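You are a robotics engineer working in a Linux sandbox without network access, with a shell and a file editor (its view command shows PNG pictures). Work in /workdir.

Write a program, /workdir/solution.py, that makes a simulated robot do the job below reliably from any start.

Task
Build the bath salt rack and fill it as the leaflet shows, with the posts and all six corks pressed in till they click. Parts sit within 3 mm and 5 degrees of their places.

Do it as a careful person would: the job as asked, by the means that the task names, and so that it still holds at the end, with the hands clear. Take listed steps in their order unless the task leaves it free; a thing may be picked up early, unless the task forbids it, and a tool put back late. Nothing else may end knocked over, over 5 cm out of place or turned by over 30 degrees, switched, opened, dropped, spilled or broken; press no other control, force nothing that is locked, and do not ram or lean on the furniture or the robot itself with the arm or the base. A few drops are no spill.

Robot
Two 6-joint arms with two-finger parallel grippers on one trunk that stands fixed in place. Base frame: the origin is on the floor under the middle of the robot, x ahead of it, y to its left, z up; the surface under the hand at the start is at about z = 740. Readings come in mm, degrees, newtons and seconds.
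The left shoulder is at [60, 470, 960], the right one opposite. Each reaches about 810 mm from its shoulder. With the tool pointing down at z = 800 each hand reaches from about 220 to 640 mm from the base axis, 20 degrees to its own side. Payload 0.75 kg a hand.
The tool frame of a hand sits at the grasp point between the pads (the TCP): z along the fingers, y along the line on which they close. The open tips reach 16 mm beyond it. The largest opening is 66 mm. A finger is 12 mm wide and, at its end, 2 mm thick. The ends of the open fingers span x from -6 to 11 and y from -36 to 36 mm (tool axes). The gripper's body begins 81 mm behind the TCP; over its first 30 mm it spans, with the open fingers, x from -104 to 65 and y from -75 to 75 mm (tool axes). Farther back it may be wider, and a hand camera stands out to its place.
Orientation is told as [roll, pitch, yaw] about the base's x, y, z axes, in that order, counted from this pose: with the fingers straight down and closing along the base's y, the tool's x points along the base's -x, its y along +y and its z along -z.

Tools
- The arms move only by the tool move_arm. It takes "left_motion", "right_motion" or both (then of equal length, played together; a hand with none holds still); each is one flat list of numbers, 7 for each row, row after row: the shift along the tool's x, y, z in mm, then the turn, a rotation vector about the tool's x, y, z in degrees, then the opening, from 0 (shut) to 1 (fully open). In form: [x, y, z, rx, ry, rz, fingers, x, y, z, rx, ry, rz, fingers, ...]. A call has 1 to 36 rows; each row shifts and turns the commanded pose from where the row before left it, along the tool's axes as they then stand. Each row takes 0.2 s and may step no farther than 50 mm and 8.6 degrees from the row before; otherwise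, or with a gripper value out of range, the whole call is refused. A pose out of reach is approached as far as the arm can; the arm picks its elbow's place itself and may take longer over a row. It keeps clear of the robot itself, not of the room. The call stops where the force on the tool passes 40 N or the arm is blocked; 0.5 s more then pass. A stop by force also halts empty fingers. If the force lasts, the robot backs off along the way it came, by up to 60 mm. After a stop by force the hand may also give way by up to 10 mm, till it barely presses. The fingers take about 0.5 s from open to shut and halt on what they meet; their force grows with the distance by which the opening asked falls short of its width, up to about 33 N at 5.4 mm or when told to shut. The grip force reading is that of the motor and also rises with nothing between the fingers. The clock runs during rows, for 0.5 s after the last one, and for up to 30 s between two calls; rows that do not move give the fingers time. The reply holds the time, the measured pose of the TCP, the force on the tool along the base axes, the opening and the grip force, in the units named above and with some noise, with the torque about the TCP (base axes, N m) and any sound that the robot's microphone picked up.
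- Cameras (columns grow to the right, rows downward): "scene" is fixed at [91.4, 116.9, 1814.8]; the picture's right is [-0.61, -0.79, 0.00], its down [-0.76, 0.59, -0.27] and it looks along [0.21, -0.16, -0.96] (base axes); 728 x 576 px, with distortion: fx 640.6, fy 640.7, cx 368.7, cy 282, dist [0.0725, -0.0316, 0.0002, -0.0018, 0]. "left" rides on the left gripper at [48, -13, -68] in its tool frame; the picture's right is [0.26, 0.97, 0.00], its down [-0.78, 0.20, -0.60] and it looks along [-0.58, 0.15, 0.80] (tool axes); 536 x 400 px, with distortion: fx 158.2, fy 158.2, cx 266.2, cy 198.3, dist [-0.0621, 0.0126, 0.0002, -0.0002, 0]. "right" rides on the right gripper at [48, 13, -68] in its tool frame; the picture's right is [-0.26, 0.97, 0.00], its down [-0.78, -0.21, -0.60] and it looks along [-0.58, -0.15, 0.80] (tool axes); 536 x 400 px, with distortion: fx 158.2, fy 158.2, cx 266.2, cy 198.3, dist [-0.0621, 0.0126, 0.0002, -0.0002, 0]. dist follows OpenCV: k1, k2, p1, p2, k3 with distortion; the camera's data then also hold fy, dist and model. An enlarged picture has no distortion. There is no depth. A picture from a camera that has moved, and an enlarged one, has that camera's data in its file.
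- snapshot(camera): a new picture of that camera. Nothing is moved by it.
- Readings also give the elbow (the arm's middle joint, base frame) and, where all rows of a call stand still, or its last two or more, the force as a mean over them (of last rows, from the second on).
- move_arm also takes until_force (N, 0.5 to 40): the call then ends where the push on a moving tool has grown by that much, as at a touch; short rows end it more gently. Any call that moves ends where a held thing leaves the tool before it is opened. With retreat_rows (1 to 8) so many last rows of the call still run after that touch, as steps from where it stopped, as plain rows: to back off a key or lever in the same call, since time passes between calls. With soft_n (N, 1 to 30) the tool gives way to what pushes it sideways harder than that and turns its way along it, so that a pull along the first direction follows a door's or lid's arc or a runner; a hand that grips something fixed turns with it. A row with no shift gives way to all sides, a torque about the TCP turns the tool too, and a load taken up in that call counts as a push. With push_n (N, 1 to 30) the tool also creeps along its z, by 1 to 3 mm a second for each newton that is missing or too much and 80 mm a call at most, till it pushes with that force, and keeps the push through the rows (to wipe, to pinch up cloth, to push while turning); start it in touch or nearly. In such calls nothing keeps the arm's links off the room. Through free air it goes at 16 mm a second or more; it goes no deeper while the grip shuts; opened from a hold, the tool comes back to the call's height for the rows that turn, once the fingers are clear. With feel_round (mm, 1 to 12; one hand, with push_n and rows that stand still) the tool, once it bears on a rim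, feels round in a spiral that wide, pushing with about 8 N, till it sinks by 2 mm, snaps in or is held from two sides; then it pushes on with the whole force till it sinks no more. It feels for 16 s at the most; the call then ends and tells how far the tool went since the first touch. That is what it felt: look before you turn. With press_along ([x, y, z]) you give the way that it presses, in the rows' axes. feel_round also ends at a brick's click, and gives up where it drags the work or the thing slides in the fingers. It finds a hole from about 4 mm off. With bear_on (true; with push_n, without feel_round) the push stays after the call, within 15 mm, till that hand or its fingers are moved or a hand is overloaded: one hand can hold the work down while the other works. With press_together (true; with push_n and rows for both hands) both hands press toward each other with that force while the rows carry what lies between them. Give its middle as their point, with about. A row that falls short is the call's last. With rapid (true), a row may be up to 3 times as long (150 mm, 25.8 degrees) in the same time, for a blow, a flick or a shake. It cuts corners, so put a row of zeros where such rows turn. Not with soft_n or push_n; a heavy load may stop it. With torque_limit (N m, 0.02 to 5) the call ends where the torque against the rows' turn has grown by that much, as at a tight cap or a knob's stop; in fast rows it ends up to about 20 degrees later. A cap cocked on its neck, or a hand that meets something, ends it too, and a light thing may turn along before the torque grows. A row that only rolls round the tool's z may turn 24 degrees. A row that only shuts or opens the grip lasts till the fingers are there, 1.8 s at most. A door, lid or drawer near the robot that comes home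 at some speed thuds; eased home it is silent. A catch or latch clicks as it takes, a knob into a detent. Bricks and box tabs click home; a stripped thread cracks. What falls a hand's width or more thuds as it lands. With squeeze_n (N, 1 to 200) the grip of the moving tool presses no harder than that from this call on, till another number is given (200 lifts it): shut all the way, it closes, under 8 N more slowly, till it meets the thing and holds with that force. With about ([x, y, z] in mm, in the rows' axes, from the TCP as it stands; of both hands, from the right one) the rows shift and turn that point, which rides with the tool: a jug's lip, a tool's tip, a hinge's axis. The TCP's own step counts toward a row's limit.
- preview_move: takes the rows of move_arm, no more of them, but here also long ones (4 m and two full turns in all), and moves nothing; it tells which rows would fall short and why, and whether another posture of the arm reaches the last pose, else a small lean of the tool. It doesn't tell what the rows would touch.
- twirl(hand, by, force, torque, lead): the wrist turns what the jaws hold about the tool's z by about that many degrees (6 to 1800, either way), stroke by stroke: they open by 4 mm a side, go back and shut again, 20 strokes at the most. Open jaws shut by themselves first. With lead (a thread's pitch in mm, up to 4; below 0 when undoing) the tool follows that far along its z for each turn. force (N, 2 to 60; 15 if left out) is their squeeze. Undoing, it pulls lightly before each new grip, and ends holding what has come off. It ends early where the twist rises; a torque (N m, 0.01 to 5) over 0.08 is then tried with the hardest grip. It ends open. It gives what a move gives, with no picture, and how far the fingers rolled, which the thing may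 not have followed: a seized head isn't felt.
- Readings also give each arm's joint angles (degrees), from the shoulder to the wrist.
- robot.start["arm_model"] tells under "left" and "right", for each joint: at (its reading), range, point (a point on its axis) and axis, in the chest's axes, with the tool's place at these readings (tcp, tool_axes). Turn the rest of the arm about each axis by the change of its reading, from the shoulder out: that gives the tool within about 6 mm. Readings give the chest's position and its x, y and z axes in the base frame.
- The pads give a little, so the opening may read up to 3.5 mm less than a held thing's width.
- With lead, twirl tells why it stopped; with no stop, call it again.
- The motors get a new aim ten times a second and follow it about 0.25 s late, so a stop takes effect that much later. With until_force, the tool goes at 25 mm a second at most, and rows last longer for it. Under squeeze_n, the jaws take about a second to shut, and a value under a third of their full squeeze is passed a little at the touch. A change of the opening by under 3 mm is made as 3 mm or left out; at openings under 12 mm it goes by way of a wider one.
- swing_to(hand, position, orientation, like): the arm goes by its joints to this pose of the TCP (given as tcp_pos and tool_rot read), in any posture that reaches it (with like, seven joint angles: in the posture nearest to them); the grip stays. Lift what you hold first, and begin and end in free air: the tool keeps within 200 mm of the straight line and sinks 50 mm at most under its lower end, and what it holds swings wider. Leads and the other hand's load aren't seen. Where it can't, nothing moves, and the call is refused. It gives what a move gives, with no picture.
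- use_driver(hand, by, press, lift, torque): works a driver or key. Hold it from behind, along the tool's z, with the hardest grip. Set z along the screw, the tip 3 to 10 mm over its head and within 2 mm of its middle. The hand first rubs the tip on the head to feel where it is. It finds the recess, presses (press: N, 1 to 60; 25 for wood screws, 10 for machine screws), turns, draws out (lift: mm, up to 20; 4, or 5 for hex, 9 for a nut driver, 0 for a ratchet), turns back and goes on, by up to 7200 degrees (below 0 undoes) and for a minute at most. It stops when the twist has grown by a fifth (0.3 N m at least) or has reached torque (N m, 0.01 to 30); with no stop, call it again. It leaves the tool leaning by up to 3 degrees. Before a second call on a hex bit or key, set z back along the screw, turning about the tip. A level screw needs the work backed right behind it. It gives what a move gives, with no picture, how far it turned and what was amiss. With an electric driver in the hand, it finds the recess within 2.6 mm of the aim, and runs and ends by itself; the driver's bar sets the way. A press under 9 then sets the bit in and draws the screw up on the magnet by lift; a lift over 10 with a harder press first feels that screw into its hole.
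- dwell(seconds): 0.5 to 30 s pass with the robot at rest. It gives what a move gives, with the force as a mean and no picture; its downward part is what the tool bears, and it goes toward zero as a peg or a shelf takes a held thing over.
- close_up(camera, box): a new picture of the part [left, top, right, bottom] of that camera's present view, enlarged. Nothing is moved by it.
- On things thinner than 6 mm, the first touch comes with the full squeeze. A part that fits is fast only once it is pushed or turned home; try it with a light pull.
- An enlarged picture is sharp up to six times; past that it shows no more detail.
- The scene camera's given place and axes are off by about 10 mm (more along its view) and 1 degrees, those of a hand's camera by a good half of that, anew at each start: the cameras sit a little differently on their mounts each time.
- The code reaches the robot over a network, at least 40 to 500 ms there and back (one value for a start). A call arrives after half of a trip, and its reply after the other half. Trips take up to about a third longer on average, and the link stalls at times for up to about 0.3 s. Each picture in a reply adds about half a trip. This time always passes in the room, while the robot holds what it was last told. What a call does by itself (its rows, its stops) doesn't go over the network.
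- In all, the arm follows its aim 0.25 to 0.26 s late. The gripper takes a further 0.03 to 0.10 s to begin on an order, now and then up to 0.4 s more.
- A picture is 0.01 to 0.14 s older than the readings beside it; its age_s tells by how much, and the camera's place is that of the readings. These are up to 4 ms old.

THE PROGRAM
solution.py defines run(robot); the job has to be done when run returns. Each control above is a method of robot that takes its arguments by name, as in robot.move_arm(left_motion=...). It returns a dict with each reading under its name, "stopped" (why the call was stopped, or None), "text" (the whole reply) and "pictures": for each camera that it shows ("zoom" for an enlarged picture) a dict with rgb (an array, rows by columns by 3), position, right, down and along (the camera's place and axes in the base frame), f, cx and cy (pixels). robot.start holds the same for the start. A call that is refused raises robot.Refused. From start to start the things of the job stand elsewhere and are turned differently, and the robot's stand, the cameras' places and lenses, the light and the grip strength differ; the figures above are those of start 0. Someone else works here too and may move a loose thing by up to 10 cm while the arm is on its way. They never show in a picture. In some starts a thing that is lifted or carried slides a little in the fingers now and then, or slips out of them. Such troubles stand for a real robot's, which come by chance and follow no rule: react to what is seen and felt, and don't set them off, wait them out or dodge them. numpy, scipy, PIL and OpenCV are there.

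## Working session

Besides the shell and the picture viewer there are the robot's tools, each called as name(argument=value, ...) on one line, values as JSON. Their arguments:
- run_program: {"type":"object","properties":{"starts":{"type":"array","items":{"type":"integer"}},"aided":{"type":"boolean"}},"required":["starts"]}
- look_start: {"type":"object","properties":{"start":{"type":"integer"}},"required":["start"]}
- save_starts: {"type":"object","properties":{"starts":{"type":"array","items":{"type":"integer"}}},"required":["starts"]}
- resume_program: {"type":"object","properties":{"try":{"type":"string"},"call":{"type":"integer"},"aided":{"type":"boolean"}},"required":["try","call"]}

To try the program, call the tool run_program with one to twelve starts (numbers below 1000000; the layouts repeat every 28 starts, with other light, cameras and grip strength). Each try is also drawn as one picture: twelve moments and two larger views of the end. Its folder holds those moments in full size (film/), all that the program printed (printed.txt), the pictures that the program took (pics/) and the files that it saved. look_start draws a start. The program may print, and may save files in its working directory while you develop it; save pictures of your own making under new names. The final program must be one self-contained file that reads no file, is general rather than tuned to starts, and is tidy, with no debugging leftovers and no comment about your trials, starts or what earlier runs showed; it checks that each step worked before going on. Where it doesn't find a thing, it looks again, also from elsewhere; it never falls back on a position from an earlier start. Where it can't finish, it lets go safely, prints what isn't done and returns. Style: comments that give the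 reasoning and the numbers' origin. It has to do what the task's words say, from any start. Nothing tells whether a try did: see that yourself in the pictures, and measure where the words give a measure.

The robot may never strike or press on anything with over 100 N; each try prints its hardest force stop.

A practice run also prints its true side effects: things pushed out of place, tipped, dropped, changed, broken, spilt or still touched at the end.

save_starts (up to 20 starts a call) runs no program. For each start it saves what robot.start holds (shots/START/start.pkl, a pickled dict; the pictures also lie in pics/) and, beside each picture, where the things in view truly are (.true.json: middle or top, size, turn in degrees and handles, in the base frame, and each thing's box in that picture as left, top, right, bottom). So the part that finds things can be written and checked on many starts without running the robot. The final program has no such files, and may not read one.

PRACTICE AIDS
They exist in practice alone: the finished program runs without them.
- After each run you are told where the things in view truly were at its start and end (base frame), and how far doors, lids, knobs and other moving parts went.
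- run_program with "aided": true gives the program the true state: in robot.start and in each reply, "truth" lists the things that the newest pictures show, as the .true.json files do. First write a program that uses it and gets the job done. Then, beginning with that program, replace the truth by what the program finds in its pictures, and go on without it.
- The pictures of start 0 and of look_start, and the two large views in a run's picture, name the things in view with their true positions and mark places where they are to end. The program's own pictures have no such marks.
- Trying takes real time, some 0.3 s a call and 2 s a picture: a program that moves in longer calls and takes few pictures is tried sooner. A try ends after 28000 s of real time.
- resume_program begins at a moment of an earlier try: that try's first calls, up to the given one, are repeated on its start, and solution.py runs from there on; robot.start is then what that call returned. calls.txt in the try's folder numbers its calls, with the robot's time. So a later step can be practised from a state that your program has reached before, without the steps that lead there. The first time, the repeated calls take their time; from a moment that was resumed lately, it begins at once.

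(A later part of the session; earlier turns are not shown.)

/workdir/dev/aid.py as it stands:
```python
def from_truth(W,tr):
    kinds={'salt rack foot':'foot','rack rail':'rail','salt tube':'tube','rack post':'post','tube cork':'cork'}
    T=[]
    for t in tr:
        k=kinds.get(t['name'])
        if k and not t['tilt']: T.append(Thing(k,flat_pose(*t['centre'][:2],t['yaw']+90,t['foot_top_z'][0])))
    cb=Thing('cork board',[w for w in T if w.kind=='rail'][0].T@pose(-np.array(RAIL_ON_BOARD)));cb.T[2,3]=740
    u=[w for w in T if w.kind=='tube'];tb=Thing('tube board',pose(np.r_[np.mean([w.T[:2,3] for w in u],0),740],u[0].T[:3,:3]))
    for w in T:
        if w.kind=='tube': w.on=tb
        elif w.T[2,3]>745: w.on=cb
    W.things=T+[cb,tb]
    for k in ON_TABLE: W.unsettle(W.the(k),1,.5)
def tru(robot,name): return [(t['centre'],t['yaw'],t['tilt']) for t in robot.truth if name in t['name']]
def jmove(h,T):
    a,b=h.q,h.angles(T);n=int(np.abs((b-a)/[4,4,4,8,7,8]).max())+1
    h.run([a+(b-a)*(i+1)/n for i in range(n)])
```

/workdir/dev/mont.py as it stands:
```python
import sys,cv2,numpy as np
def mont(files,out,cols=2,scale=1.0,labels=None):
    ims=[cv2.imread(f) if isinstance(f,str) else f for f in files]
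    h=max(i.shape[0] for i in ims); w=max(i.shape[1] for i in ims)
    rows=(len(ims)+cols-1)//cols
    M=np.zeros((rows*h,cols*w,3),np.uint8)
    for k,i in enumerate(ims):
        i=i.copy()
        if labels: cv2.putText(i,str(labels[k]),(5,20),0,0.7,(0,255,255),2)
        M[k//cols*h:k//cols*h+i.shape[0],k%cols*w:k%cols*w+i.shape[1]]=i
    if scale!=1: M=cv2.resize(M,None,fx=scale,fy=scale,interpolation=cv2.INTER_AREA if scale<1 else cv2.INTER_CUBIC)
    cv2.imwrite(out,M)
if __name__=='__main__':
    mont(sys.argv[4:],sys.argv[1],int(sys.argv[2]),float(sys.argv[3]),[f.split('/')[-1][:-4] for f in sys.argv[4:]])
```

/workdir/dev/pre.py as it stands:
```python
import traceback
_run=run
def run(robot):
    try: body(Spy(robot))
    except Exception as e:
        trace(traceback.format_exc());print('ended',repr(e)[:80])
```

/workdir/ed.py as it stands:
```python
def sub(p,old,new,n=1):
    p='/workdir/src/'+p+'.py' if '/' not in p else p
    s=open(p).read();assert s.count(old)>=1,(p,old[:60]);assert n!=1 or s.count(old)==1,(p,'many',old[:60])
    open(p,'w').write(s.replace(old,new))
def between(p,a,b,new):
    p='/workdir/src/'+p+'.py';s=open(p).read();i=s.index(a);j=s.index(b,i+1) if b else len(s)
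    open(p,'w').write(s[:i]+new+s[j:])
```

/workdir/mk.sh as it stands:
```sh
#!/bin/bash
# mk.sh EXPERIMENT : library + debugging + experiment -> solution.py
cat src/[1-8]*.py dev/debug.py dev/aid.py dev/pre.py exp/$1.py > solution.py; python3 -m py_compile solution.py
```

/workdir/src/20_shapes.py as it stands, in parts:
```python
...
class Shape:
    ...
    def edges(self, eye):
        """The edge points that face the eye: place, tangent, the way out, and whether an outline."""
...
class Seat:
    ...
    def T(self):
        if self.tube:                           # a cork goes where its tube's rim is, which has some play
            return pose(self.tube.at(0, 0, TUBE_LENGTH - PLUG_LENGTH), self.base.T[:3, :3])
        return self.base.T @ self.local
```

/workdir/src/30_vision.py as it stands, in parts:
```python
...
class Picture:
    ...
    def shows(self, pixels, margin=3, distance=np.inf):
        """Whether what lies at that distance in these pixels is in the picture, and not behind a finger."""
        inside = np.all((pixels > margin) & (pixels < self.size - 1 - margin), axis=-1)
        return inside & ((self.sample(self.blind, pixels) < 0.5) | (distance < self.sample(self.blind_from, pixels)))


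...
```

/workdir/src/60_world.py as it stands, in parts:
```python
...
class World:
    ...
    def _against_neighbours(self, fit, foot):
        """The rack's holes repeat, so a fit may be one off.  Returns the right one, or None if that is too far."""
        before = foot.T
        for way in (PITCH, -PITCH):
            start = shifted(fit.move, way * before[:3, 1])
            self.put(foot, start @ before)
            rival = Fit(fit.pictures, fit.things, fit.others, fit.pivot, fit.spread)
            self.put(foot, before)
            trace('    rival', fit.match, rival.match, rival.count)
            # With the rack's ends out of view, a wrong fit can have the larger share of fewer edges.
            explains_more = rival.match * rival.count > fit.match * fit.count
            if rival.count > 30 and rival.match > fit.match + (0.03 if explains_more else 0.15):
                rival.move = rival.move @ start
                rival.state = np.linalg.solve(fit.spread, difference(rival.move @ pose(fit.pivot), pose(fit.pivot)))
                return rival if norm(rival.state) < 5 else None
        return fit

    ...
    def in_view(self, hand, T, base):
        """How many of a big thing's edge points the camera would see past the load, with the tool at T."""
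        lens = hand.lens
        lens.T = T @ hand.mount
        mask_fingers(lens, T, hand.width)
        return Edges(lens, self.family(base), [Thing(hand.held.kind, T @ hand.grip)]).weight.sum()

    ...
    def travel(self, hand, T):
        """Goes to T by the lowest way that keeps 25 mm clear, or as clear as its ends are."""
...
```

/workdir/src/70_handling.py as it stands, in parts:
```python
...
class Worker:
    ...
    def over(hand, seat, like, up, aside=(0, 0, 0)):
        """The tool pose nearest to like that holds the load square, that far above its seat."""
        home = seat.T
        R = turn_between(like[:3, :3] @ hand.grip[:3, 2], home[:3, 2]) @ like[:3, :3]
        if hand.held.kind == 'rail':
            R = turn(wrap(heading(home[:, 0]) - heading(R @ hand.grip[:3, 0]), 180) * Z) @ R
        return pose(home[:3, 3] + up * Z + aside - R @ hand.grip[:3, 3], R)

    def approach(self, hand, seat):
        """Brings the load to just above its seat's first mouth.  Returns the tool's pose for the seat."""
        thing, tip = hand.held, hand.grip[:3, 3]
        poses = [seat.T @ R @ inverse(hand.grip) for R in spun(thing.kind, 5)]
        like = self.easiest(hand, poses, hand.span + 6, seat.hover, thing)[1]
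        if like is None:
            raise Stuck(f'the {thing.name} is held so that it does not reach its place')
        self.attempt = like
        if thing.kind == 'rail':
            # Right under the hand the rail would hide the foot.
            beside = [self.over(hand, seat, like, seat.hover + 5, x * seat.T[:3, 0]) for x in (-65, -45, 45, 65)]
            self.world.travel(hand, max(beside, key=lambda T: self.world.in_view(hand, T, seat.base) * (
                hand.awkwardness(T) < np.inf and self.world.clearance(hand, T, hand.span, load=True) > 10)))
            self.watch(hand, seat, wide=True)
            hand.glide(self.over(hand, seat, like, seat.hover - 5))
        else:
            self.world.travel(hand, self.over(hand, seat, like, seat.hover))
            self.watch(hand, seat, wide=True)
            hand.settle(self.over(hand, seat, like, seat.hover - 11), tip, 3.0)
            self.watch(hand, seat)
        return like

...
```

```bash
cd /workdir && cat > /tmp/e.py <<'EOF'
from ed import *
sub('60_world',"""            # With the rack's ends out of view, a wrong fit can have the larger share of fewer edges.
            explains_more = rival.match * rival.count > fit.match * fit.count
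            if rival.count > 30 and rival.match > fit.match + (0.03 if explains_more else 0.15):
""","""            # A wrong fit can have the larger share of fewer edges, so the rival has to find more of them too.
            if rival.match > fit.match + 0.03 and rival.match * rival.count > fit.match * fit.count:
""")
sub('70_handling',"""            # Right under the hand the rail would hide the foot.
            beside = [self.over(hand, seat, like, seat.hover + 5, x * seat.T[:3, 0]) for x in (-65, -45, 45, 65)]
            self.world.travel(hand, max(beside, key=lambda T: self.world.in_view(hand, T, seat.base) * (
""","""            # Right under the hand the rail would hide the foot.  The nearest spot beside it is taken
            # that shows 160 of the foot's edge points, about a third of what a free view shows.
            beside = [self.over(hand, seat, like, seat.hover + 5, way * x * seat.T[:3, 0])
                      for x in (45, 65, 85, 105) for way in (-1, 1)]
            self.world.travel(hand, max(beside, key=lambda T: min(160, self.world.in_view(hand, T, seat.base)) * (
""")
EOF
PYTHONPATH=. python3 /tmp/e.py && grep -n "in_view" -B5 -A5 src/70_handling.py; grep -h "locate right foot\|locate left foot" runs/051_start196/log.txt | head -12
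```

```text
202-        if thing.kind == 'rail':
203-            # Right under the hand the rail would hide the foot.  The nearest spot beside it is taken
204-            # that shows 160 of the foot's edge points, about a third of what a free view shows.
205-            beside = [self.over(hand, seat, like, seat.hover + 5, way * x * seat.T[:3, 0])
206-                      for x in (45, 65, 85, 105) for way in (-1, 1)]
207:            self.world.travel(hand, max(beside, key=lambda T: min(160, self.world.in_view(hand, T, seat.base)) * (
208-                hand.awkwardness(T) < np.inf and self.world.clearance(hand, T, hand.span, load=True) > 10)))
209-            self.watch(hand, seat, wide=True)
210-            hand.glide(self.over(hand, seat, like, seat.hover - 5))
211-        else:
212-            self.world.travel(hand, self.over(hand, seat, like, seat.hover))
[26]   locate right foot 0.9 194 [ 7.1 -3.   0.7  0.1 -0.1  0.5] [ 8.4 11.2  1.6  0.4  0.3  2.9]
[28]   locate right foot 0.97 507 [-1.8  1.   0.5  0.2 -0.2 -0.1] [2.5 2.3 1.6 0.5 0.3 0.4]
[31]   locate left foot 0.99 487 [-4.6  2.3 -1.6  0.5 -0.2 -1.3] [11.5 11.   1.8  0.4  0.3  1.5]
[34]   locate right foot 1.0 482 [ 0.2  0.3 -0.1  0.1 -0.1 -0. ] [1.2 1.4 1.1 0.3 0.3 0.2]
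[66]   locate right foot 0.99 470 [ 0.5 -0.1 -0.6 -0.   0.1 -0. ] [1.4 1.4 1.2 0.3 0.3 0.3]
[73]   locate right foot 0.93 386 [-0.2  0.2  0.2 -0.   0.1 -0. ] [0.6 0.6 0.5 0.1 0.2 0.1]
[85]   locate right foot 0.99 476 [-0.2 -1.3 -0.2  0.   0.1 -0.5] [3.4 3.3 0.9 0.2 0.2 2. ]
[96]   locate right foot 1.0 282 [-0.1  0.2 -0.2  0.1 -0.1 -0. ] [1.5 1.4 1.2 0.3 0.3 0.3]
[101]   locate right foot 0.98 128 [-0.2 -0.2  0.3  0.  -0.1 -0. ] [0.5 0.5 0.5 0.2 0.2 0.1]
[123]   locate right foot 0.87 276 [-0.6 -1.2  0.1  0.2  0.  -0.4] [2.4 1.9 1.  0.3 0.3 0.7]
[126]   locate right foot 0.89 152 [ 0.2  0.2 -0.1  0.   0.  -0. ] [0.5 0.4 0.5 0.2 0.2 0.1]
[150]   locate right foot 0.97 409 [-0.3 -3.7 -0.5  0.  -0.   0.1] [2.  2.1 1.  0.2 0.3 0.7]
```

```bash
cd /workdir && cat > /tmp/e.py <<'EOF'
from ed import *
sub('70_handling',"""            # that shows 160 of the foot's edge points, about a third of what a free view shows.
""","""            # that shows 160 of the foot's edge points; half as many are little more than one long edge.
""")
EOF
PYTHONPATH=. python3 /tmp/e.py && ./mk.sh full
```

```text
(no output)
```

run_program(starts=[233,236,212,214,215,216,217,218,219,220,222,223])

```text
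start 233: the program ran to its end; ended at 1065 s after 525 calls; force stops 0; side effects: none; picture: runs/052_start233/film.png
truly, at the start (base frame, mm): salt rack foot middle [468.0, 80.0, 750.0], turned -83.0 degrees; rack rail middle [522.0, -204.0, 764.0], turned -89.0 degrees; salt tube middle [503.0, 395.0, 802.0], turned -89.0 degrees; salt tube middle [415.0, 313.0, 802.0], turned -89.0 degrees; salt tube middle [412.0, 473.0, 802.0], turned -89.0 degrees; salt tube middle [505.0, 315.0, 802.0], turned -89.0 degrees; salt tube middle [413.0, 393.0, 802.0], turned -89.0 degrees; salt tube middle [502.0, 475.0, 802.0], turned -89.0 degrees; rack post middle [387.0, -297.0, 792.0], turned -89.0 degrees; rack post middle [447.0, -296.0, 792.0], turned -89.0 degrees; tube cork middle [371.0, -61.0, 752.0], turned -54.0 degrees; tube cork middle [385.0, -167.0, 762.0], turned -89.0 degrees; tube cork middle [386.0, -227.0, 762.0], turned -89.0 degrees; tube cork middle [412.0, -120.0, 761.0], turned -75.0 degrees; tube cork middle [445.0, -166.0, 762.0], turned -89.0 degrees; tube cork middle [446.0, -226.0, 762.0], turned -89.0 degrees
truly, at the end (base frame, mm): salt rack foot middle [372.0, 68.0, 750.0], turned -89.0 degrees; rack rail middle [371.0, 67.0, 820.0], turned -89.0 degrees; salt tube middle [371.0, 158.0, 807.0], turned 109.0 degrees; salt tube middle [371.0, 122.0, 807.0], turned 158.0 degrees; salt tube middle [372.0, 86.0, 807.0], turned 136.0 degrees; salt tube middle [372.0, 50.0, 807.0], turned 166.0 degrees; salt tube middle [372.0, 14.0, 807.0], turned 150.0 degrees; salt tube middle [373.0, -22.0, 807.0], turned 151.0 degrees; rack post middle [371.0, 188.0, 791.0], turned 40.0 degrees; rack post middle [373.0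, -52.0, 791.0], turned -87.0 degrees; tube cork middle [373.0, -22.0, 864.0], turned -93.0 degrees; tube cork middle [372.0, 86.0, 864.0], turned -134.0 degrees; tube cork middle [372.0, 14.0, 864.0], turned -169.0 degrees; tube cork middle [371.0, 158.0, 864.0], turned -11.0 degrees; tube cork middle [371.0, 122.0, 864.0], turned -137.0 degrees; tube cork middle [372.0, 50.0, 864.0], turned -148.0 degrees
The rack is built and filled.

start 236: the program ran to its end; ended at 1089 s after 535 calls; force stops 0; side effects: none; picture: runs/052_start236/film.png
truly, at the start (base frame, mm): salt rack foot middle [554.0, 38.0, 750.0], turned -94.0 degrees; rack rail middle [587.0, -255.0, 764.0], turned -90.0 degrees; salt tube middle [565.0, 335.0, 802.0], turned -90.0 degrees; salt tube middle [475.0, 255.0, 802.0], turned -90.0 degrees; salt tube middle [475.0, 415.0, 802.0], turned -90.0 degrees; salt tube middle [565.0, 255.0, 802.0], turned -90.0 degrees; salt tube middle [475.0, 335.0, 802.0], turned -90.0 degrees; salt tube middle [565.0, 415.0, 802.0], turned -90.0 degrees; rack post middle [450.0, -345.0, 792.0], turned -90.0 degrees; rack post middle [510.0, -345.0, 792.0], turned -90.0 degrees; tube cork middle [510.0, -155.0, 762.0], turned 93.0 degrees; tube cork middle [481.0, -259.0, 761.0], turned -107.0 degrees; tube cork middle [409.0, -328.0, 752.0], turned 164.0 degrees; tube cork middle [466.0, -105.0, 752.0], turned -118.0 degrees; tube cork middle [510.0, -215.0, 762.0], turned -90.0 degrees; tube cork middle [409.0, -188.0, 752.0], turned 171.0 degrees
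truly, at the end (base frame, mm): salt rack foot middle [421.0, 20.0, 750.0], turned -90.0 degrees; rack rail middle [420.0, 20.0, 820.0], turned -90.0 degrees; salt tube middle [421.0, 109.0, 807.0], turned -169.0 degrees; salt tube middle [421.0, 74.0, 807.0], turned -172.0 degrees; salt tube middle [421.0, 38.0, 807.0], turned 160.0 degrees; salt tube middle [421.0, 3.0, 807.0], turned -165.0 degrees; salt tube middle [421.0, -33.0, 807.0], turned 167.0 degrees; salt tube middle [420.0, -69.0, 807.0], turned -75.0 degrees; rack post middle [422.0, 140.0, 791.0], turned -131.0 degrees; rack post middle [420.0, -100.0, 791.0], turned -90.0 degrees; tube cork middle [421.0, 109.0, 864.0], turned 38.0 degrees; tube cork middle [421.0, 3.0, 864.0], turned 138.0 degrees; tube cork middle [421.0, -33.0, 864.0], turned 47.0 degrees; tube cork middle [420.0, -69.0, 864.0], turned -70.0 degrees; tube cork middle [421.0, 38.0, 864.0], turned -139.0 degrees; tube cork middle [421.0, 74.0, 864.0], turned -108.0 degrees
The rack is built and filled.

start 212: the program ran to its end; ended at 1012 s after 504 calls; force stops 0; side effects: none; picture: runs/052_start212/film.png
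truly, at the start (base frame, mm): salt rack foot middle [449.0, -114.0, 750.0], turned 81.0 degrees; rack rail middle [537.0, -405.0, 764.0], turned -90.0 degrees; salt tube middle [515.0, 185.0, 802.0], turned -90.0 degrees; salt tube middle [425.0, 105.0, 802.0], turned -90.0 degrees; salt tube middle [425.0, 265.0, 802.0], turned -90.0 degrees; salt tube middle [515.0, 105.0, 802.0], turned -90.0 degrees; salt tube middle [425.0, 185.0, 802.0], turned -90.0 degrees; salt tube middle [515.0, 265.0, 802.0], turned -90.0 degrees; rack post middle [400.0, -495.0, 792.0], turned -90.0 degrees; rack post middle [460.0, -495.0, 792.0], turned -90.0 degrees; tube cork middle [400.0, -305.0, 762.0], turned -90.0 degrees; tube cork middle [358.0, -375.0, 752.0], turned -157.0 degrees; tube cork middle [400.0, -425.0, 762.0], turned -90.0 degrees; tube cork middle [460.0, -305.0, 762.0], turned -90.0 degrees; tube cork middle [460.0, -365.0, 762.0], turned -90.0 degrees; tube cork middle [354.0, -465.0, 752.0], turned -130.0 degrees
truly, at the end (base frame, mm): salt rack foot middle [368.0, -94.0, 750.0], turned 89.0 degrees; rack rail middle [368.0, -95.0, 820.0], turned -91.0 degrees; salt tube middle [367.0, -183.0, 808.0], turned -165.0 degrees; salt tube middle [367.0, -148.0, 808.0], turned -168.0 degrees; salt tube middle [368.0, -112.0, 807.0], turned -168.0 degrees; salt tube middle [368.0, -76.0, 807.0], turned -149.0 degrees; salt tube middle [369.0, -40.0, 807.0], turned -146.0 degrees; salt tube middle [370.0, -5.0, 807.0], turned 172.0 degrees; rack post middle [370.0, 26.0, 791.0], turned -152.0 degrees; rack post middle [367.0, -214.0, 791.0], turned -171.0 degrees; tube cork middle [369.0, -40.0, 864.0], turned 40.0 degrees; tube cork middle [368.0, -112.0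, 864.0], turned 136.0 degrees; tube cork middle [367.0, -148.0, 864.0], turned -168.0 degrees; tube cork middle [370.0, -5.0, 864.0], turned 49.0 degrees; tube cork middle [368.0, -76.0, 864.0], turned -9.0 degrees; tube cork middle [367.0, -184.0, 864.0], turned 150.0 degrees
The rack is built and filled.

start 214: the program ran to its end; ended at 1239 s after 539 calls; force stops 0; side effects: none; picture: runs/052_start214/film.png
truly, at the start (base frame, mm): salt rack foot middle [503.0, 36.0, 750.0], turned -91.0 degrees; rack rail middle [537.0, -255.0, 764.0], turned -90.0 degrees; salt tube middle [503.0, 325.0, 802.0], turned -92.0 degrees; salt tube middle [410.0, 248.0, 802.0], turned -92.0 degrees; salt tube middle [417.0, 408.0, 802.0], turned -92.0 degrees; salt tube middle [500.0, 245.0, 802.0], turned -92.0 degrees; salt tube middle [413.0, 328.0, 802.0], turned -92.0 degrees; salt tube middle [507.0, 405.0, 802.0], turned -92.0 degrees; rack post middle [400.0, -345.0, 792.0], turned -90.0 degrees; rack post middle [460.0, -345.0, 792.0], turned -90.0 degrees; tube cork middle [400.0, -155.0, 762.0], turned -90.0 degrees; tube cork middle [360.0, -110.0, 752.0], turned 34.0 degrees; tube cork middle [344.0, -244.0, 753.0], turned -108.0 degrees; tube cork middle [460.0, -155.0, 762.0], turned -90.0 degrees; tube cork middle [417.0, -110.0, 752.0], turned -55.0 degrees; tube cork middle [460.0, -275.0, 762.0], turned -90.0 degrees
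truly, at the end (base frame, mm): salt rack foot middle [368.0, 19.0, 750.0], turned -91.0 degrees; rack rail middle [368.0, 18.0, 820.0], turned -91.0 degrees; salt tube middle [370.0, 73.0, 807.0], turned 164.0 degrees; salt tube middle [368.0, 36.0, 807.0], turned 143.0 degrees; salt tube middle [368.0, 1.0, 807.0], turned 177.0 degrees; salt tube middle [367.0, -36.0, 807.0], turned 154.0 degrees; salt tube middle [367.0, -71.0, 808.0], turned 169.0 degrees; rack post middle [367.0, -101.0, 791.0], turned -75.0 degrees; tube cork middle [368.0, 36.0, 864.0], turned 164.0 degrees; tube cork middle [367.0, -71.0, 864.0], turned 114.0 degrees; tube cork middle [367.0, -36.0, 864.0], turned -111.0 degrees; tube cork middle [368.0, 1.0, 864.0], turned 158.0 degrees; salt tube board middle [458.0, 327.0, 757.0], turned -92.0 degrees; cork and rail board middle [469.0, -255.0, 751.0], turned -90.0 degrees
The rack is built and filled.

start 215: the program ran to its end; ended at 1058 s after 532 calls; force stops 0; side effects: none; picture: runs/052_start215/film.png
truly, at the start (base frame, mm): salt rack foot middle [471.0, -65.0, 750.0], turned -92.0 degrees; rack rail middle [487.0, -355.0, 764.0], turned -90.0 degrees; salt tube middle [447.0, 223.0, 802.0], turned -88.0 degrees; salt tube middle [359.0, 140.0, 802.0], turned -88.0 degrees; salt tube middle [355.0, 300.0, 802.0], turned -88.0 degrees; salt tube middle [449.0, 143.0, 802.0], turned -88.0 degrees; salt tube middle [357.0, 220.0, 802.0], turned -88.0 degrees; salt tube middle [445.0, 303.0, 802.0], turned -88.0 degrees; rack post middle [350.0, -445.0, 792.0], turned -90.0 degrees; rack post middle [410.0, -445.0, 792.0], turned -90.0 degrees; tube cork middle [292.0, -251.0, 753.0], turned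 -93.0 degrees; tube cork middle [308.0, -373.0, 752.0], turned -68.0 degrees; tube cork middle [315.0, -187.0, 752.0], turned 111.0 degrees; tube cork middle [410.0, -255.0, 762.0], turned -90.0 degrees; tube cork middle [410.0, -315.0, 762.0], turned -90.0 degrees; tube cork middle [310.0, -423.0, 752.0], turned 172.0 degrees
truly, at the end (base frame, mm): salt rack foot middle [334.0, -64.0, 750.0], turned -91.0 degrees; rack rail middle [334.0, -64.0, 820.0], turned -92.0 degrees; salt tube middle [335.0, 26.0, 807.0], turned -178.0 degrees; salt tube middle [335.0, -10.0, 807.0], turned 178.0 degrees; salt tube middle [334.0, -46.0, 807.0], turned 165.0 degrees; salt tube middle [333.0, -81.0, 807.0], turned -165.0 degrees; salt tube middle [333.0, -117.0, 808.0], turned -68.0 degrees; salt tube middle [331.0, -153.0, 808.0], turned -49.0 degrees; rack post middle [336.0, 56.0, 791.0], turned -92.0 degrees; rack post middle [331.0, -184.0, 791.0], turned -60.0 degrees; tube cork middle [331.0, -153.0, 864.0], turned -53.0 degrees; tube cork middle [334.0, -46.0, 864.0], turned -138.0 degrees; tube cork middle [333.0, -117.0, 864.0], turned 147.0 degrees; tube cork middle [335.0, 26.0, 864.0], turned 139.0 degrees; tube cork middle [335.0, -10.0, 864.0], turned 2.0 degrees; tube cork middle [333.0, -81.0, 864.0], turned 95.0 degrees
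The rack is built and filled.

start 216: the program ran to its end; ended at 1005 s after 480 calls; force stops 0; side effects: none; picture: runs/052_start216/film.png
truly, at the start (base frame, mm): salt rack foot middle [520.0, -19.0, 750.0], turned -63.0 degrees; rack rail middle [587.0, -305.0, 764.0], turned -90.0 degrees; salt tube middle [547.0, 282.0, 802.0], turned -90.0 degrees; salt tube middle [456.0, 203.0, 802.0], turned -90.0 degrees; salt tube middle [457.0, 363.0, 802.0], turned -90.0 degrees; salt tube middle [546.0, 202.0, 802.0], turned -90.0 degrees; salt tube middle [457.0, 283.0, 802.0], turned -90.0 degrees; salt tube middle [547.0, 362.0, 802.0], turned -90.0 degrees; rack post middle [450.0, -395.0, 792.0], turned -90.0 degrees; rack post middle [510.0, -395.0, 792.0], turned -90.0 degrees; tube cork middle [450.0, -205.0, 762.0], turned -90.0 degrees; tube cork middle [398.0, -312.0, 752.0], turned -34.0 degrees; tube cork middle [408.0, -377.0, 752.0], turned 31.0 degrees; tube cork middle [510.0, -205.0, 762.0], turned -90.0 degrees; tube cork middle [510.0, -265.0, 762.0], turned -90.0 degrees; tube cork middle [510.0, -325.0, 762.0], turned -90.0 degrees
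truly, at the end (base frame, mm): salt rack foot middle [426.0, -27.0, 750.0], turned -90.0 degrees; rack rail middle [426.0, -27.0, 820.0], turned -90.0 degrees; salt tube middle [424.0, 63.0, 807.0], turned -165.0 degrees; salt tube middle [425.0, 27.0, 807.0], turned -173.0 degrees; salt tube middle [426.0, -8.0, 807.0], turned -174.0 degrees; salt tube middle [425.0, -44.0, 807.0], turned -165.0 degrees; salt tube middle [425.0, -80.0, 808.0], turned 178.0 degrees; salt tube middle [426.0, -116.0, 807.0], turned -74.0 degrees; rack post middle [425.0, 93.0, 791.0], turned -112.0 degrees; rack post middle [426.0, -147.0, 791.0], turned -88.0 degrees; tube cork middle [426.0, -8.0, 864.0], turned -140.0 degrees; tube cork middle [424.0, 63.0, 864.0], turned -140.0 degrees; tube cork middle [426.0, -116.0, 864.0], turned -23.0 degrees; tube cork middle [425.0, 27.0, 864.0], turned -32.0 degrees; tube cork middle [425.0, -44.0, 864.0], turned -49.0 degrees; tube cork middle [425.0, -81.0, 864.0], turned -20.0 degrees
The rack is built and filled.

start 217: the program ran to its end; ended at 1397 s after 620 calls; force stops 0; side effects: none; picture: runs/052_start217/film.png
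truly, at the start (base frame, mm): salt rack foot middle [536.0, -59.0, 750.0], turned -102.0 degrees; rack rail middle [587.0, -355.0, 764.0], turned -90.0 degrees; salt tube middle [559.0, 242.0, 802.0], turned -88.0 degrees; salt tube middle [472.0, 159.0, 802.0], turned -88.0 degrees; salt tube middle [467.0, 319.0, 802.0], turned -88.0 degrees; salt tube middle [562.0, 162.0, 802.0], turned -88.0 degrees; salt tube middle [469.0, 239.0, 802.0], turned -88.0 degrees; salt tube middle [557.0, 322.0, 802.0], turned -88.0 degrees; rack post middle [450.0, -445.0, 792.0], turned -90.0 degrees; rack post middle [510.0, -445.0, 792.0], turned -90.0 degrees; tube cork middle [450.0, -255.0, 762.0], turned -90.0 degrees; tube cork middle [450.0, -315.0, 762.0], turned -90.0 degrees; tube cork middle [395.0, -370.0, 753.0], turned -114.0 degrees; tube cork middle [419.0, -199.0, 752.0], turned -146.0 degrees; tube cork middle [554.0, -330.0, 760.0], turned -109.0 degrees; tube cork middle [510.0, -375.0, 762.0], turned -90.0 degrees
truly, at the end (base frame, mm): salt rack foot middle [427.0, -42.0, 750.0], turned -91.0 degrees; rack rail middle [427.0, -42.0, 820.0], turned 89.0 degrees; salt tube middle [428.0, 47.0, 807.0], turned -176.0 degrees; salt tube middle [428.0, 12.0, 807.0], turned -166.0 degrees; salt tube middle [427.0, -24.0, 807.0], turned 166.0 degrees; salt tube middle [427.0, -59.0, 807.0], turned -166.0 degrees; salt tube middle [426.0, -96.0, 807.0], turned 180.0 degrees; salt tube middle [426.0, -132.0, 807.0], turned 166.0 degrees; rack post middle [428.0, 78.0, 791.0], turned -96.0 degrees; rack post middle [425.0, -162.0, 791.0], turned -61.0 degrees; tube cork middle [428.0, 12.0, 864.0], turned -169.0 degrees; tube cork middle [427.0, -24.0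, 864.0], turned -5.0 degrees; tube cork middle [428.0, 47.0, 864.0], turned 3.0 degrees; tube cork middle [426.0, -96.0, 864.0], turned -24.0 degrees; tube cork middle [426.0, -132.0, 864.0], turned -43.0 degrees; tube cork middle [427.0, -59.0, 864.0], turned -21.0 degrees
The rack is built and filled.

start 218: the program ran to its end; ended at 1121 s after 540 calls; force stops 0; side effects: none; picture: runs/052_start218/film.png
truly, at the start (base frame, mm): salt rack foot middle [492.0, -68.0, 750.0], turned -88.0 degrees; rack rail middle [537.0, -355.0, 764.0], turned -90.0 degrees; salt tube middle [504.0, 236.0, 802.0], turned -91.0 degrees; salt tube middle [413.0, 158.0, 802.0], turned -91.0 degrees; salt tube middle [416.0, 318.0, 802.0], turned -91.0 degrees; salt tube middle [503.0, 156.0, 802.0], turned -91.0 degrees; salt tube middle [415.0, 238.0, 802.0], turned -91.0 degrees; salt tube middle [506.0, 316.0, 802.0], turned -91.0 degrees; rack post middle [400.0, -445.0, 792.0], turned -90.0 degrees; rack post middle [460.0, -445.0, 792.0], turned -90.0 degrees; tube cork middle [406.0, -173.0, 752.0], turned -120.0 degrees; tube cork middle [400.0, -315.0, 762.0], turned -90.0 degrees; tube cork middle [460.0, -255.0, 762.0], turned 42.0 degrees; tube cork middle [354.0, -318.0, 752.0], turned -100.0 degrees; tube cork middle [460.0, -315.0, 762.0], turned -90.0 degrees; tube cork middle [357.0, -414.0, 752.0], turned 71.0 degrees
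truly, at the end (base frame, mm): salt rack foot middle [376.0, -41.0, 750.0], turned -91.0 degrees; rack rail middle [376.0, -41.0, 820.0], turned -91.0 degrees; salt tube middle [378.0, 50.0, 807.0], turned -178.0 degrees; salt tube middle [377.0, 13.0, 807.0], turned 177.0 degrees; salt tube middle [376.0, -22.0, 807.0], turned 140.0 degrees; salt tube middle [375.0, -58.0, 807.0], turned -167.0 degrees; salt tube middle [374.0, -94.0, 807.0], turned -166.0 degrees; salt tube middle [375.0, -130.0, 808.0], turned 164.0 degrees; rack post middle [378.0, 79.0, 791.0], turned 29.0 degrees; rack post middle [374.0, -160.0, 791.0], turned -59.0 degrees; tube cork middle [375.0, -130.0, 864.0], turned -169.0 degrees; tube cork middle [377.0, 13.0, 864.0], turned -126.0 degrees; tube cork middle [378.0, 50.0, 864.0], turned -100.0 degrees; tube cork middle [375.0, -58.0, 864.0], turned -178.0 degrees; tube cork middle [376.0, -22.0, 864.0], turned -71.0 degrees; tube cork middle [374.0, -94.0, 864.0], turned -15.0 degrees
The rack is built and filled.

start 219: the program ran to its end; ended at 1009 s after 472 calls; force stops 0; side effects: none; picture: runs/052_start219/film.png
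truly, at the start (base frame, mm): salt rack foot middle [385.0, -111.0, 750.0], turned -90.0 degrees; rack rail middle [437.0, -405.0, 764.0], turned -90.0 degrees; salt tube middle [405.0, 172.0, 802.0], turned -90.0 degrees; salt tube middle [315.0, 92.0, 802.0], turned -90.0 degrees; salt tube middle [315.0, 252.0, 802.0], turned -90.0 degrees; salt tube middle [405.0, 92.0, 802.0], turned -90.0 degrees; salt tube middle [315.0, 172.0, 802.0], turned -90.0 degrees; salt tube middle [405.0, 252.0, 802.0], turned -90.0 degrees; rack post middle [300.0, -495.0, 792.0], turned -90.0 degrees; rack post middle [360.0, -495.0, 792.0], turned -90.0 degrees; tube cork middle [256.0, -389.0, 752.0], turned 148.0 degrees; tube cork middle [300.0, -365.0, 762.0], turned -90.0 degrees; tube cork middle [300.0, -425.0, 762.0], turned -90.0 degrees; tube cork middle [360.0, -305.0, 762.0], turned -90.0 degrees; tube cork middle [360.0, -365.0, 762.0], turned -90.0 degrees; tube cork middle [293.0, -256.0, 752.0], turned -75.0 degrees
truly, at the end (base frame, mm): salt rack foot middle [280.0, -109.0, 750.0], turned -90.0 degrees; rack rail middle [279.0, -110.0, 820.0], turned -90.0 degrees; salt tube middle [281.0, -19.0, 807.0], turned 165.0 degrees; salt tube middle [281.0, -55.0, 807.0], turned 165.0 degrees; salt tube middle [281.0, -91.0, 807.0], turned -165.0 degrees; salt tube middle [280.0, -127.0, 807.0], turned -165.0 degrees; salt tube middle [280.0, -163.0, 807.0], turned -45.0 degrees; salt tube middle [279.0, -199.0, 807.0], turned -46.0 degrees; rack post middle [281.0, 11.0, 791.0], turned -75.0 degrees; rack post middle [279.0, -229.0, 791.0], turned -39.0 degrees; tube cork middle [280.0, -127.0, 864.0], turned 96.0 degrees; tube cork middle [281.0, -55.0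, 864.0], turned -156.0 degrees; tube cork middle [280.0, -163.0, 864.0], turned 168.0 degrees; tube cork middle [281.0, -19.0, 864.0], turned -142.0 degrees; tube cork middle [281.0, -91.0, 864.0], turned -42.0 degrees; tube cork middle [279.0, -199.0, 864.0], turned -162.0 degrees
The rack is built and filled.

start 220: the program ran to its end; ended at 978 s after 501 calls; force stops 0; side effects: none; picture: runs/052_start220/film.png
truly, at the start (base frame, mm): salt rack foot middle [540.0, -60.0, 750.0], turned -90.0 degrees; rack rail middle [587.0, -355.0, 764.0], turned -90.0 degrees; salt tube middle [565.0, 218.0, 802.0], turned -90.0 degrees; salt tube middle [475.0, 138.0, 802.0], turned -90.0 degrees; salt tube middle [475.0, 298.0, 802.0], turned -90.0 degrees; salt tube middle [565.0, 138.0, 802.0], turned -90.0 degrees; salt tube middle [475.0, 218.0, 802.0], turned -90.0 degrees; salt tube middle [565.0, 298.0, 802.0], turned -90.0 degrees; rack post middle [450.0, -445.0, 792.0], turned -90.0 degrees; rack post middle [510.0, -445.0, 792.0], turned -90.0 degrees; tube cork middle [480.0, -253.0, 762.0], turned -120.0 degrees; tube cork middle [406.0, -315.0, 752.0], turned 88.0 degrees; tube cork middle [450.0, -375.0, 762.0], turned -90.0 degrees; tube cork middle [409.0, -197.0, 752.0], turned 146.0 degrees; tube cork middle [510.0, -315.0, 762.0], turned -90.0 degrees; tube cork middle [510.0, -375.0, 762.0], turned -90.0 degrees
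truly, at the end (base frame, mm): salt rack foot middle [417.0, -59.0, 750.0], turned -91.0 degrees; rack rail middle [417.0, -60.0, 820.0], turned -91.0 degrees; salt tube middle [418.0, 31.0, 807.0], turned 167.0 degrees; salt tube middle [418.0, -5.0, 807.0], turned -141.0 degrees; salt tube middle [418.0, -41.0, 807.0], turned -169.0 degrees; salt tube middle [417.0, -78.0, 807.0], turned -166.0 degrees; salt tube middle [416.0, -113.0, 807.0], turned -173.0 degrees; salt tube middle [417.0, -149.0, 808.0], turned 165.0 degrees; rack post middle [419.0, 61.0, 791.0], turned 35.0 degrees; rack post middle [416.0, -179.0, 791.0], turned -75.0 degrees; tube cork middle [418.0, 31.0, 864.0], turned -51.0 degrees; tube cork middle [418.0, -5.0, 864.0], turned 7.0 degrees; tube cork middle [417.0, -78.0, 864.0], turned -6.0 degrees; tube cork middle [417.0, -149.0, 864.0], turned -20.0 degrees; tube cork middle [418.0, -41.0, 864.0], turned -50.0 degrees; tube cork middle [416.0, -113.0, 864.0], turned 35.0 degrees
The rack is built and filled.

start 222: the program ran to its end; ended at 1071 s after 490 calls; force stops 0; side effects: none; picture: runs/052_start222/film.png
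truly, at the start (base frame, mm): salt rack foot middle [355.0, 49.0, 750.0], turned 127.0 degrees; rack rail middle [437.0, -255.0, 764.0], turned -90.0 degrees; salt tube middle [410.0, 348.0, 802.0], turned -92.0 degrees; salt tube middle [317.0, 271.0, 802.0], turned -92.0 degrees; salt tube middle [322.0, 431.0, 802.0], turned -92.0 degrees; salt tube middle [407.0, 268.0, 802.0], turned -92.0 degrees; salt tube middle [320.0, 351.0, 802.0], turned -92.0 degrees; salt tube middle [412.0, 428.0, 802.0], turned -92.0 degrees; rack post middle [300.0, -345.0, 792.0], turned -90.0 degrees; rack post middle [360.0, -345.0, 792.0], turned -90.0 degrees; tube cork middle [278.0, -113.0, 752.0], turned -167.0 degrees; tube cork middle [300.0, -215.0, 762.0], turned -90.0 degrees; tube cork middle [259.0, -334.0, 752.0], turned 176.0 degrees; tube cork middle [257.0, -164.0, 752.0], turned 106.0 degrees; tube cork middle [389.0, -193.0, 761.0], turned 82.0 degrees; tube cork middle [360.0, -275.0, 762.0], turned -90.0 degrees
truly, at the end (base frame, mm): salt rack foot middle [280.0, 19.0, 750.0], turned 90.0 degrees; rack rail middle [279.0, 19.0, 820.0], turned -90.0 degrees; salt tube middle [280.0, -70.0, 807.0], turned 135.0 degrees; salt tube middle [281.0, -35.0, 807.0], turned 140.0 degrees; salt tube middle [280.0, 2.0, 807.0], turned 106.0 degrees; salt tube middle [279.0, 36.0, 807.0], turned 151.0 degrees; salt tube middle [280.0, 73.0, 807.0], turned 112.0 degrees; salt tube middle [279.0, 109.0, 807.0], turned 106.0 degrees; rack post middle [279.0, 139.0, 791.0], turned -107.0 degrees; rack post middle [281.0, -101.0, 791.0], turned -169.0 degrees; tube cork middle [280.0, -70.0, 864.0], turned 74.0 degrees; tube cork middle [279.0, 36.0, 864.0], turned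 -145.0 degrees; tube cork middle [281.0, -35.0, 864.0], turned 70.0 degrees; tube cork middle [279.0, 109.0, 864.0], turned 11.0 degrees; tube cork middle [280.0, 73.0, 864.0], turned 171.0 degrees; tube cork middle [280.0, 2.0, 864.0], turned 20.0 degrees
The rack is built and filled.

start 223: the program ran to its end; ended at 1211 s after 532 calls; force stops 0; side effects: none; picture: runs/052_start223/film.png
truly, at the start (base frame, mm): salt rack foot middle [475.0, -22.0, 750.0], turned -86.0 degrees; rack rail middle [537.0, -305.0, 764.0], turned -90.0 degrees; salt tube middle [501.0, 270.0, 802.0], turned -93.0 degrees; salt tube middle [407.0, 195.0, 802.0], turned -93.0 degrees; salt tube middle [416.0, 355.0, 802.0], turned -93.0 degrees; salt tube middle [497.0, 190.0, 802.0], turned -93.0 degrees; salt tube middle [411.0, 275.0, 802.0], turned -93.0 degrees; salt tube middle [506.0, 350.0, 802.0], turned -93.0 degrees; rack post middle [400.0, -395.0, 792.0], turned -90.0 degrees; rack post middle [460.0, -395.0, 792.0], turned -90.0 degrees; tube cork middle [342.0, -223.0, 753.0], turned 93.0 degrees; tube cork middle [400.0, -265.0, 762.0], turned -90.0 degrees; tube cork middle [354.0, -279.0, 752.0], turned -48.0 degrees; tube cork middle [383.0, -159.0, 752.0], turned -178.0 degrees; tube cork middle [358.0, -346.0, 752.0], turned -74.0 degrees; tube cork middle [460.0, -325.0, 762.0], turned -90.0 degrees
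truly, at the end (base frame, mm): salt rack foot middle [378.0, -16.0, 750.0], turned -90.0 degrees; rack rail middle [378.0, -17.0, 820.0], turned -90.0 degrees; salt tube middle [378.0, 74.0, 807.0], turned -169.0 degrees; salt tube middle [378.0, 38.0, 807.0], turned -170.0 degrees; salt tube middle [378.0, 2.0, 807.0], turned 157.0 degrees; salt tube middle [379.0, -34.0, 807.0], turned -165.0 degrees; salt tube middle [379.0, -70.0, 808.0], turned -75.0 degrees; salt tube middle [378.0, -106.0, 808.0], turned -80.0 degrees; rack post middle [377.0, 104.0, 791.0], turned 16.0 degrees; rack post middle [378.0, -136.0, 791.0], turned -74.0 degrees; tube cork middle [378.0, -106.0, 864.0], turned 19.0 degrees; tube cork middle [378.0, 74.0, 864.0], turned -132.0 degrees; tube cork middle [378.0, 38.0, 864.0], turned 65.0 degrees; tube cork middle [379.0, -70.0, 864.0], turned -76.0 degrees; tube cork middle [379.0, -34.0, 864.0], turned -169.0 degrees; tube cork middle [378.0, 2.0, 864.0], turned -173.0 degrees
The rack is built and filled.
```

```bash
cd /workdir && grep -H -E "TROUBLE|DROPPED" runs/052_*/log.txt | cut -c10-170; grep -c snap runs/052_*/log.txt | cut -c10-; ls runs/052_start214/film runs/052_start214/v | tail -25; for f in runs/052*/log.txt; do awk '/CHECKPOINT rail/{p=1} p&&/locate right foot/{print FILENAME, $0; exit}' $f; done | cut -c10-140
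```

```text
start217/log.txt:[322] TROUBLE the purple tube is not home
start236/log.txt:[70] TROUBLE the foot is not where it was
start236/log.txt:[156] TROUBLE the right arm stopped: stopped in row 6 (right hand): the held thing left the tool; the commanded pose is now the measured one
start236/log.txt:[157] DROPPED rail
start212/log.txt:8
start214/log.txt:8
start215/log.txt:8
start216/log.txt:8
start217/log.txt:8
start218/log.txt:8
start219/log.txt:8
start220/log.txt:8
start222/log.txt:8
start223/log.txt:8
start233/log.txt:8
start236/log.txt:8
0465_69_tube.jpg
0468_70_foot.jpg
0468_71_cork.jpg
0468_72_tube.jpg
0483_73_corkboard.jpg
0483_74_cork.jpg
0487_75_corkboard.jpg
0487_76_cork.jpg
0492_77_foot.jpg
0492_78_cork.jpg
0492_79_tube.jpg
0494_80_lost.jpg
0495_81_foot.jpg
0495_82_cork.jpg
0495_83_tube.jpg
0513_84_corkboard.jpg
0513_85_cork.jpg
0518_86_corkboard.jpg
0518_87_cork.jpg
0523_88_foot.jpg
0523_89_cork.jpg
0523_90_tube.jpg
0525_91_foot.jpg
0525_92_cork.jpg
0525_93_tube.jpg
start212/log.txt [125]   locate right foot 1.0 329 [-2.  -1.4 -0.5 -0.   0.1 -0.2] [2.  2.1 1.  0.2 0.3 0.7]
start214/log.txt [193]   locate right foot 1.0 350 [ 0.1 -1.5 -0.6 -0.1 -0.1 -0.3] [2.  2.1 1.  0.2 0.2 0.7]
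start215/log.txt [152]   locate right foot 0.95 422 [-0.4 -2.  -0.4 -0.   0.  -0.3] [2.  2.2 1.  0.2 0.2 0.7]
start216/log.txt [129]   locate right foot 1.0 393 [-0.2 -0.  -0.6 -0.  -0.  -0. ] [2.  2.1 1.  0.2 0.2 0.7]
start217/log.txt [161]   locate right foot 1.0 352 [-0.1 -1.2  0.1 -0.   0.1  0.1] [2.  2.1 1.1 0.3 0.3 0.7]
start218/log.txt [152]   locate right foot 1.0 360 [-0.2 -0.7 -0.6 -0.1 -0.  -0.5] [2.  2.1 1.  0.2 0.3 0.7]
start219/log.txt [144]   locate right foot 0.99 394 [ 0.2 -1.7 -0.3 -0.1  0.1  0.2] [2.  2.  1.  0.2 0.3 0.7]
start220/log.txt [152]   locate right foot 1.0 372 [-1.9 -1.8 -0.6 -0.   0.  -0.5] [2.  2.  1.  0.2 0.3 0.7]
start222/log.txt [146]   locate right foot 0.99 398 [-0.2 -0.1 -0.5  0.1 -0.1  0.2] [2.  2.1 1.  0.2 0.3 0.7]
start223/log.txt [171]   locate right foot 1.0 340 [ 0.4 -2.1 -0.4 -0.   0.   0.4] [2.  2.1 1.  0.2 0.2 0.7]
start233/log.txt [143]   locate right foot 0.99 422 [ 0.4 -2.4 -0.7 -0.   0.  -0. ] [2.  2.  1.  0.2 0.3 0.7]
start236/log.txt [174]   locate right foot 1.0 447 [-0.4  0.1  0.   0.1  0.  -0.1] [2.  2.3 1.1 0.3 0.3 0.7]
```

View /workdir/runs/052_start214/film.png

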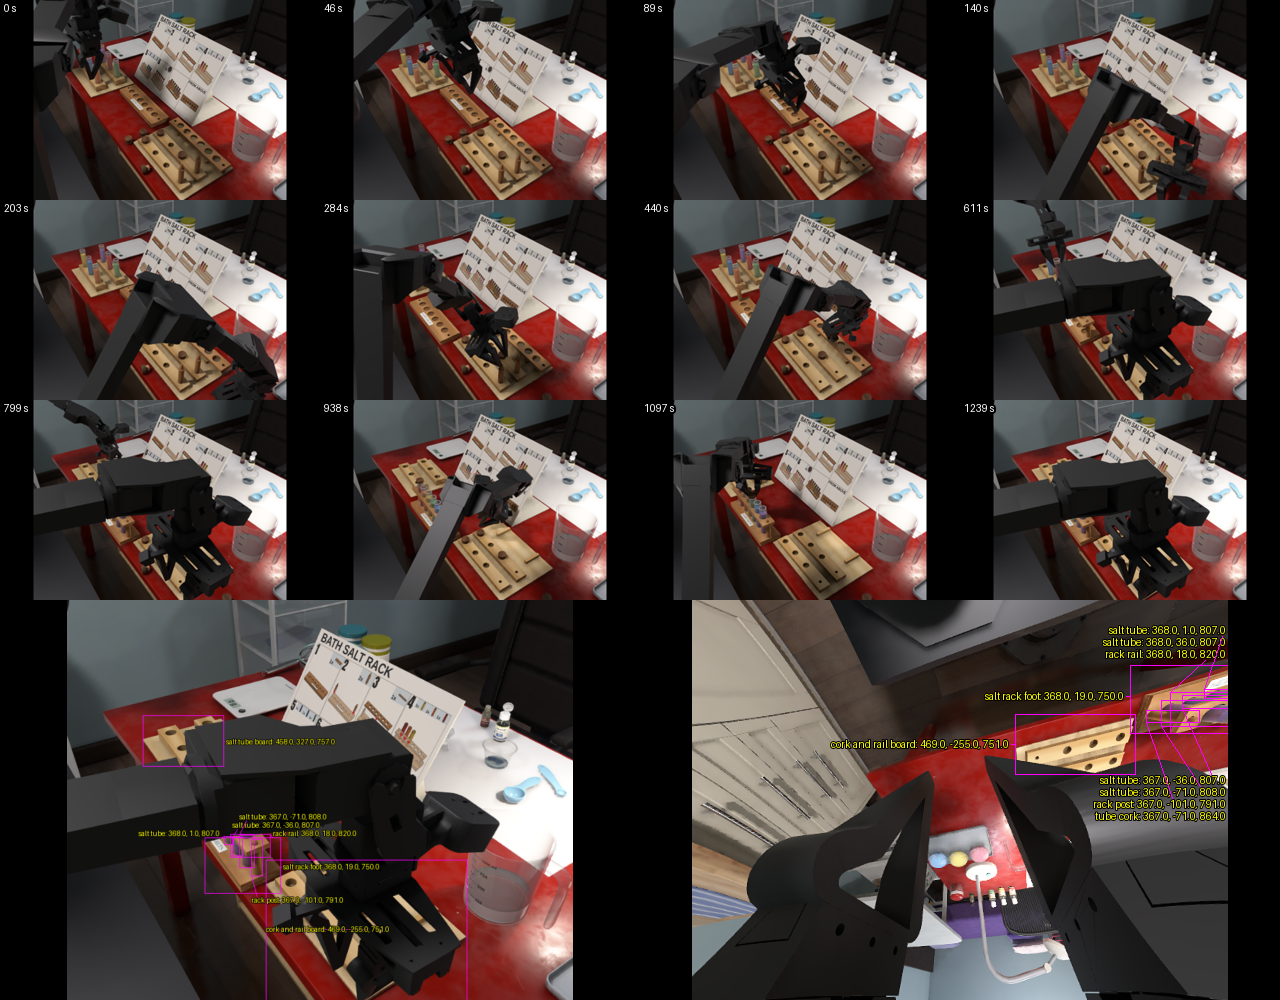

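```bash
cd /workdir && python3 dev/mont.py /tmp/m.png 2 0.8 runs/052_start214/v/0523_88_foot.jpg runs/052_start214/v/0525_91_foot.jpg; ./L 052_start217 290 345 | grep -v "settle\|rival" | cut -c1-170; ./L 052_start214 526 540 | grep -v "settle" | cut -c1-150
```

```text
[294]   locate left foot 0.77 256 [-0.2  0.9 -0.1  0.  -0.  -0. ] [0.4 0.4 0.4 0.1 0.1 0.1]
[294]   refine purple tube 0.59 96 [-0.1  0.1  0.4 -0.  -0.   0. ] [0.4 0.5 0.2 0.3 0.3 0.5]
[294]   refine purple tube 0.62 96 [-0.6  0.   0.3 -0.2  0.7  0. ] [0.4 0.5 0.2 0.3 0.3 0.5]
[294]   at [-1.8  1.7 84.3] [ 0.7 -0.7 57.3] grip [-0.2 -1.  91.3]
[296]   enter tube 0 0 0 peck -1.67 0.17 -5.2
[297]   sunk [-0.7 -0.1  9.7]
[298]   enter tube 0 0 0 peck -1.12 0.22 -5.67
[299]   sunk [ 0.4 -0.5  1.4]
[304]   locate left foot 0.83 283 [ 0.5  0.1  0.2 -0.2  0.  -0. ] [1.8 1.6 0.6 0.2 0.2 0.6]
[304]   refine purple tube 0.76 93 [-0.1  0.3  2.8 -0.7 -0.5 -0. ] [0.4 0.5 0.5 0.3 0.2 0. ]
[304] PROUD purple tube 2.76 False [-0.5  0.7 57.3]
[304] plan purple tube left 2.29 40.0 40.77 -74.42 [-54.4  55.2  49.1 -24.5  36.   36.2]
[304]  travel left [ 427.6 -120.7  952.8] 0.0 (0, 0) 4 [-54.3  51.   37.9 -19.6  50.5  29.2] None
[306]   locate left foot 0.65 226 [-0.2  0.1  0.3 -0.1  0.  -0. ] [3.  2.6 0.8 0.2 0.2 1. ]
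[306]   refine purple tube 0.81 84 [ 0.9 -0.6  0.   0.1  0.1 -0. ] [0.3 0.4 0.3 0.4 0.3 1. ]
[314]   locate left foot 0.68 303 [-0.3 -0.4  0.3 -0.1 -0.1 -0.1] [0.9 0.9 0.8 0.2 0.2 0.2]
[314]   refine purple tube 0.49 83 [ 0.3 -0.1  0.1 -0.   0.2 -0. ] [0.4 0.9 0.2 0.4 0.2 1. ]
[314]   off by [-3.9 -0.  -2.4]
[321]   width 22.2
[322] TROUBLE the purple tube is not home
[322] CHECKPOINT trouble
[323]  travel left [ 425.6 -120.9  937.9] 0.0 (0, 40) 8 [-60.   50.1  41.9   5.2  46.3 -10.4] 1.33
[326]   locate left foot 0.85 578 [-0.4  0.1 -0.1  0.1 -0.1  0.1] [1.1 1.1 0.9 0.2 0.2 0.3]
[326]   refine purple tube 0.7 186 [ 0.3  0.  -2.9  0.3 -0.5  0. ] [0.4 0.4 0.2 0.3 0.3 0.5]
[326]   at [-1.4 -0.5 88.4] [-0.1 -0.1 57.3] grip [-0.7  2.5 87.9]
[328]   locate left foot 0.86 291 [-0.1 -0.1  0.1  0.  -0.   0. ] [0.4 0.4 0.4 0.1 0.1 0.1]
[328]   refine purple tube 0.61 96 [ 0.5 -0.  -0.2  0.2  0.1 -0. ] [0.5 0.5 0.2 0.3 0.3 0.5]
[328]   refine purple tube 0.6 96 [ 0.4 -0.  -0.1  0.1  0.1 -0. ] [0.5 0.5 0.2 0.3 0.3 0.5]
[328]   at [-0.2 -0.5 82. ] [-0.  -0.4 57.3] grip [-0.8  2.9 88.1]
[334]   enter tube 0 0 0 peck -3.33 0.59 -10.79
[335]   sunk [-1.4  2.6 12. ]
[339]   enter tube 0 0 0 peck -3.64 0.1 -7.7
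[340]   sunk [ 0.4 -0.2 -0.2]
[343]   locate left foot 0.77 352 [-0.6  0.7  0.5  0.1  0.3 -0.2] [1.8 1.6 0.5 0.1 0.1 0.6]
[343]   refine purple tube 0.65 92 [-0.1 -0.1  0.4 -0.  -0.2 -0. ] [0.5 0.4 0.5 0.3 0.3 0. ]
[343] PROUD purple tube 0.36 False [-0.2  0.  57.3]
[343] DONE purple tube
[343] CHECKPOINT blue tube
[343] plan blue tube left 1.13 35.0 35.0 32.35 [ -42.7   26.1  103.3   42.6   48.1 -102.1]
[343]  travel left [462.5 248.3 905.1] 0.0 (40, 0) 17 [-42.7  19.7 100.3  37.9  55.  -94.1] None
[345]   locate left tube board 0.85 756 [-0.2 -0.4  0.2  0.1 -0.1  0.1] [1.3 1.3 1.1 0.3 0.3 0.3]
[345]   refine blue tube 0.95 104 [-0.1  0.   0.1  0.2 -0.1  0. ] [0.4 0.3 0.3 0.3 0.3 1. ]
[527]   enter cork 14 0 0 peck -0.69 -0.49 -7.21
[528]   enter cork 14 0 0 right -2.69 -0.78 -9.75
[529]   sunk [-0.6 -1.2  1.7]
[530]   press 4 [-0.6 -2.4  1. ] 24.5
[531]   press 7 [-0.7 -3.4  0.1] 24.5
[532]   press 10 [-0.9 -3.  -0.1] 24.5
[533]   press 13 [ 0.2 -2.8 -0.5] 24.5
[534]   press 16 [-0.2 -2.7 -2. ] 24.3
[535]       ROBOT: heard: snap
[535]   press 19 [-1.7 -4.  -8.1] 24.2
[538] DONE cork of the purple tube
[538]  travel right [ 260. -500. 1040.] 0.0 (0, 0) 17 [ -9.5 -30.3 122.2   0.5  87.5 -12.9] None
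```

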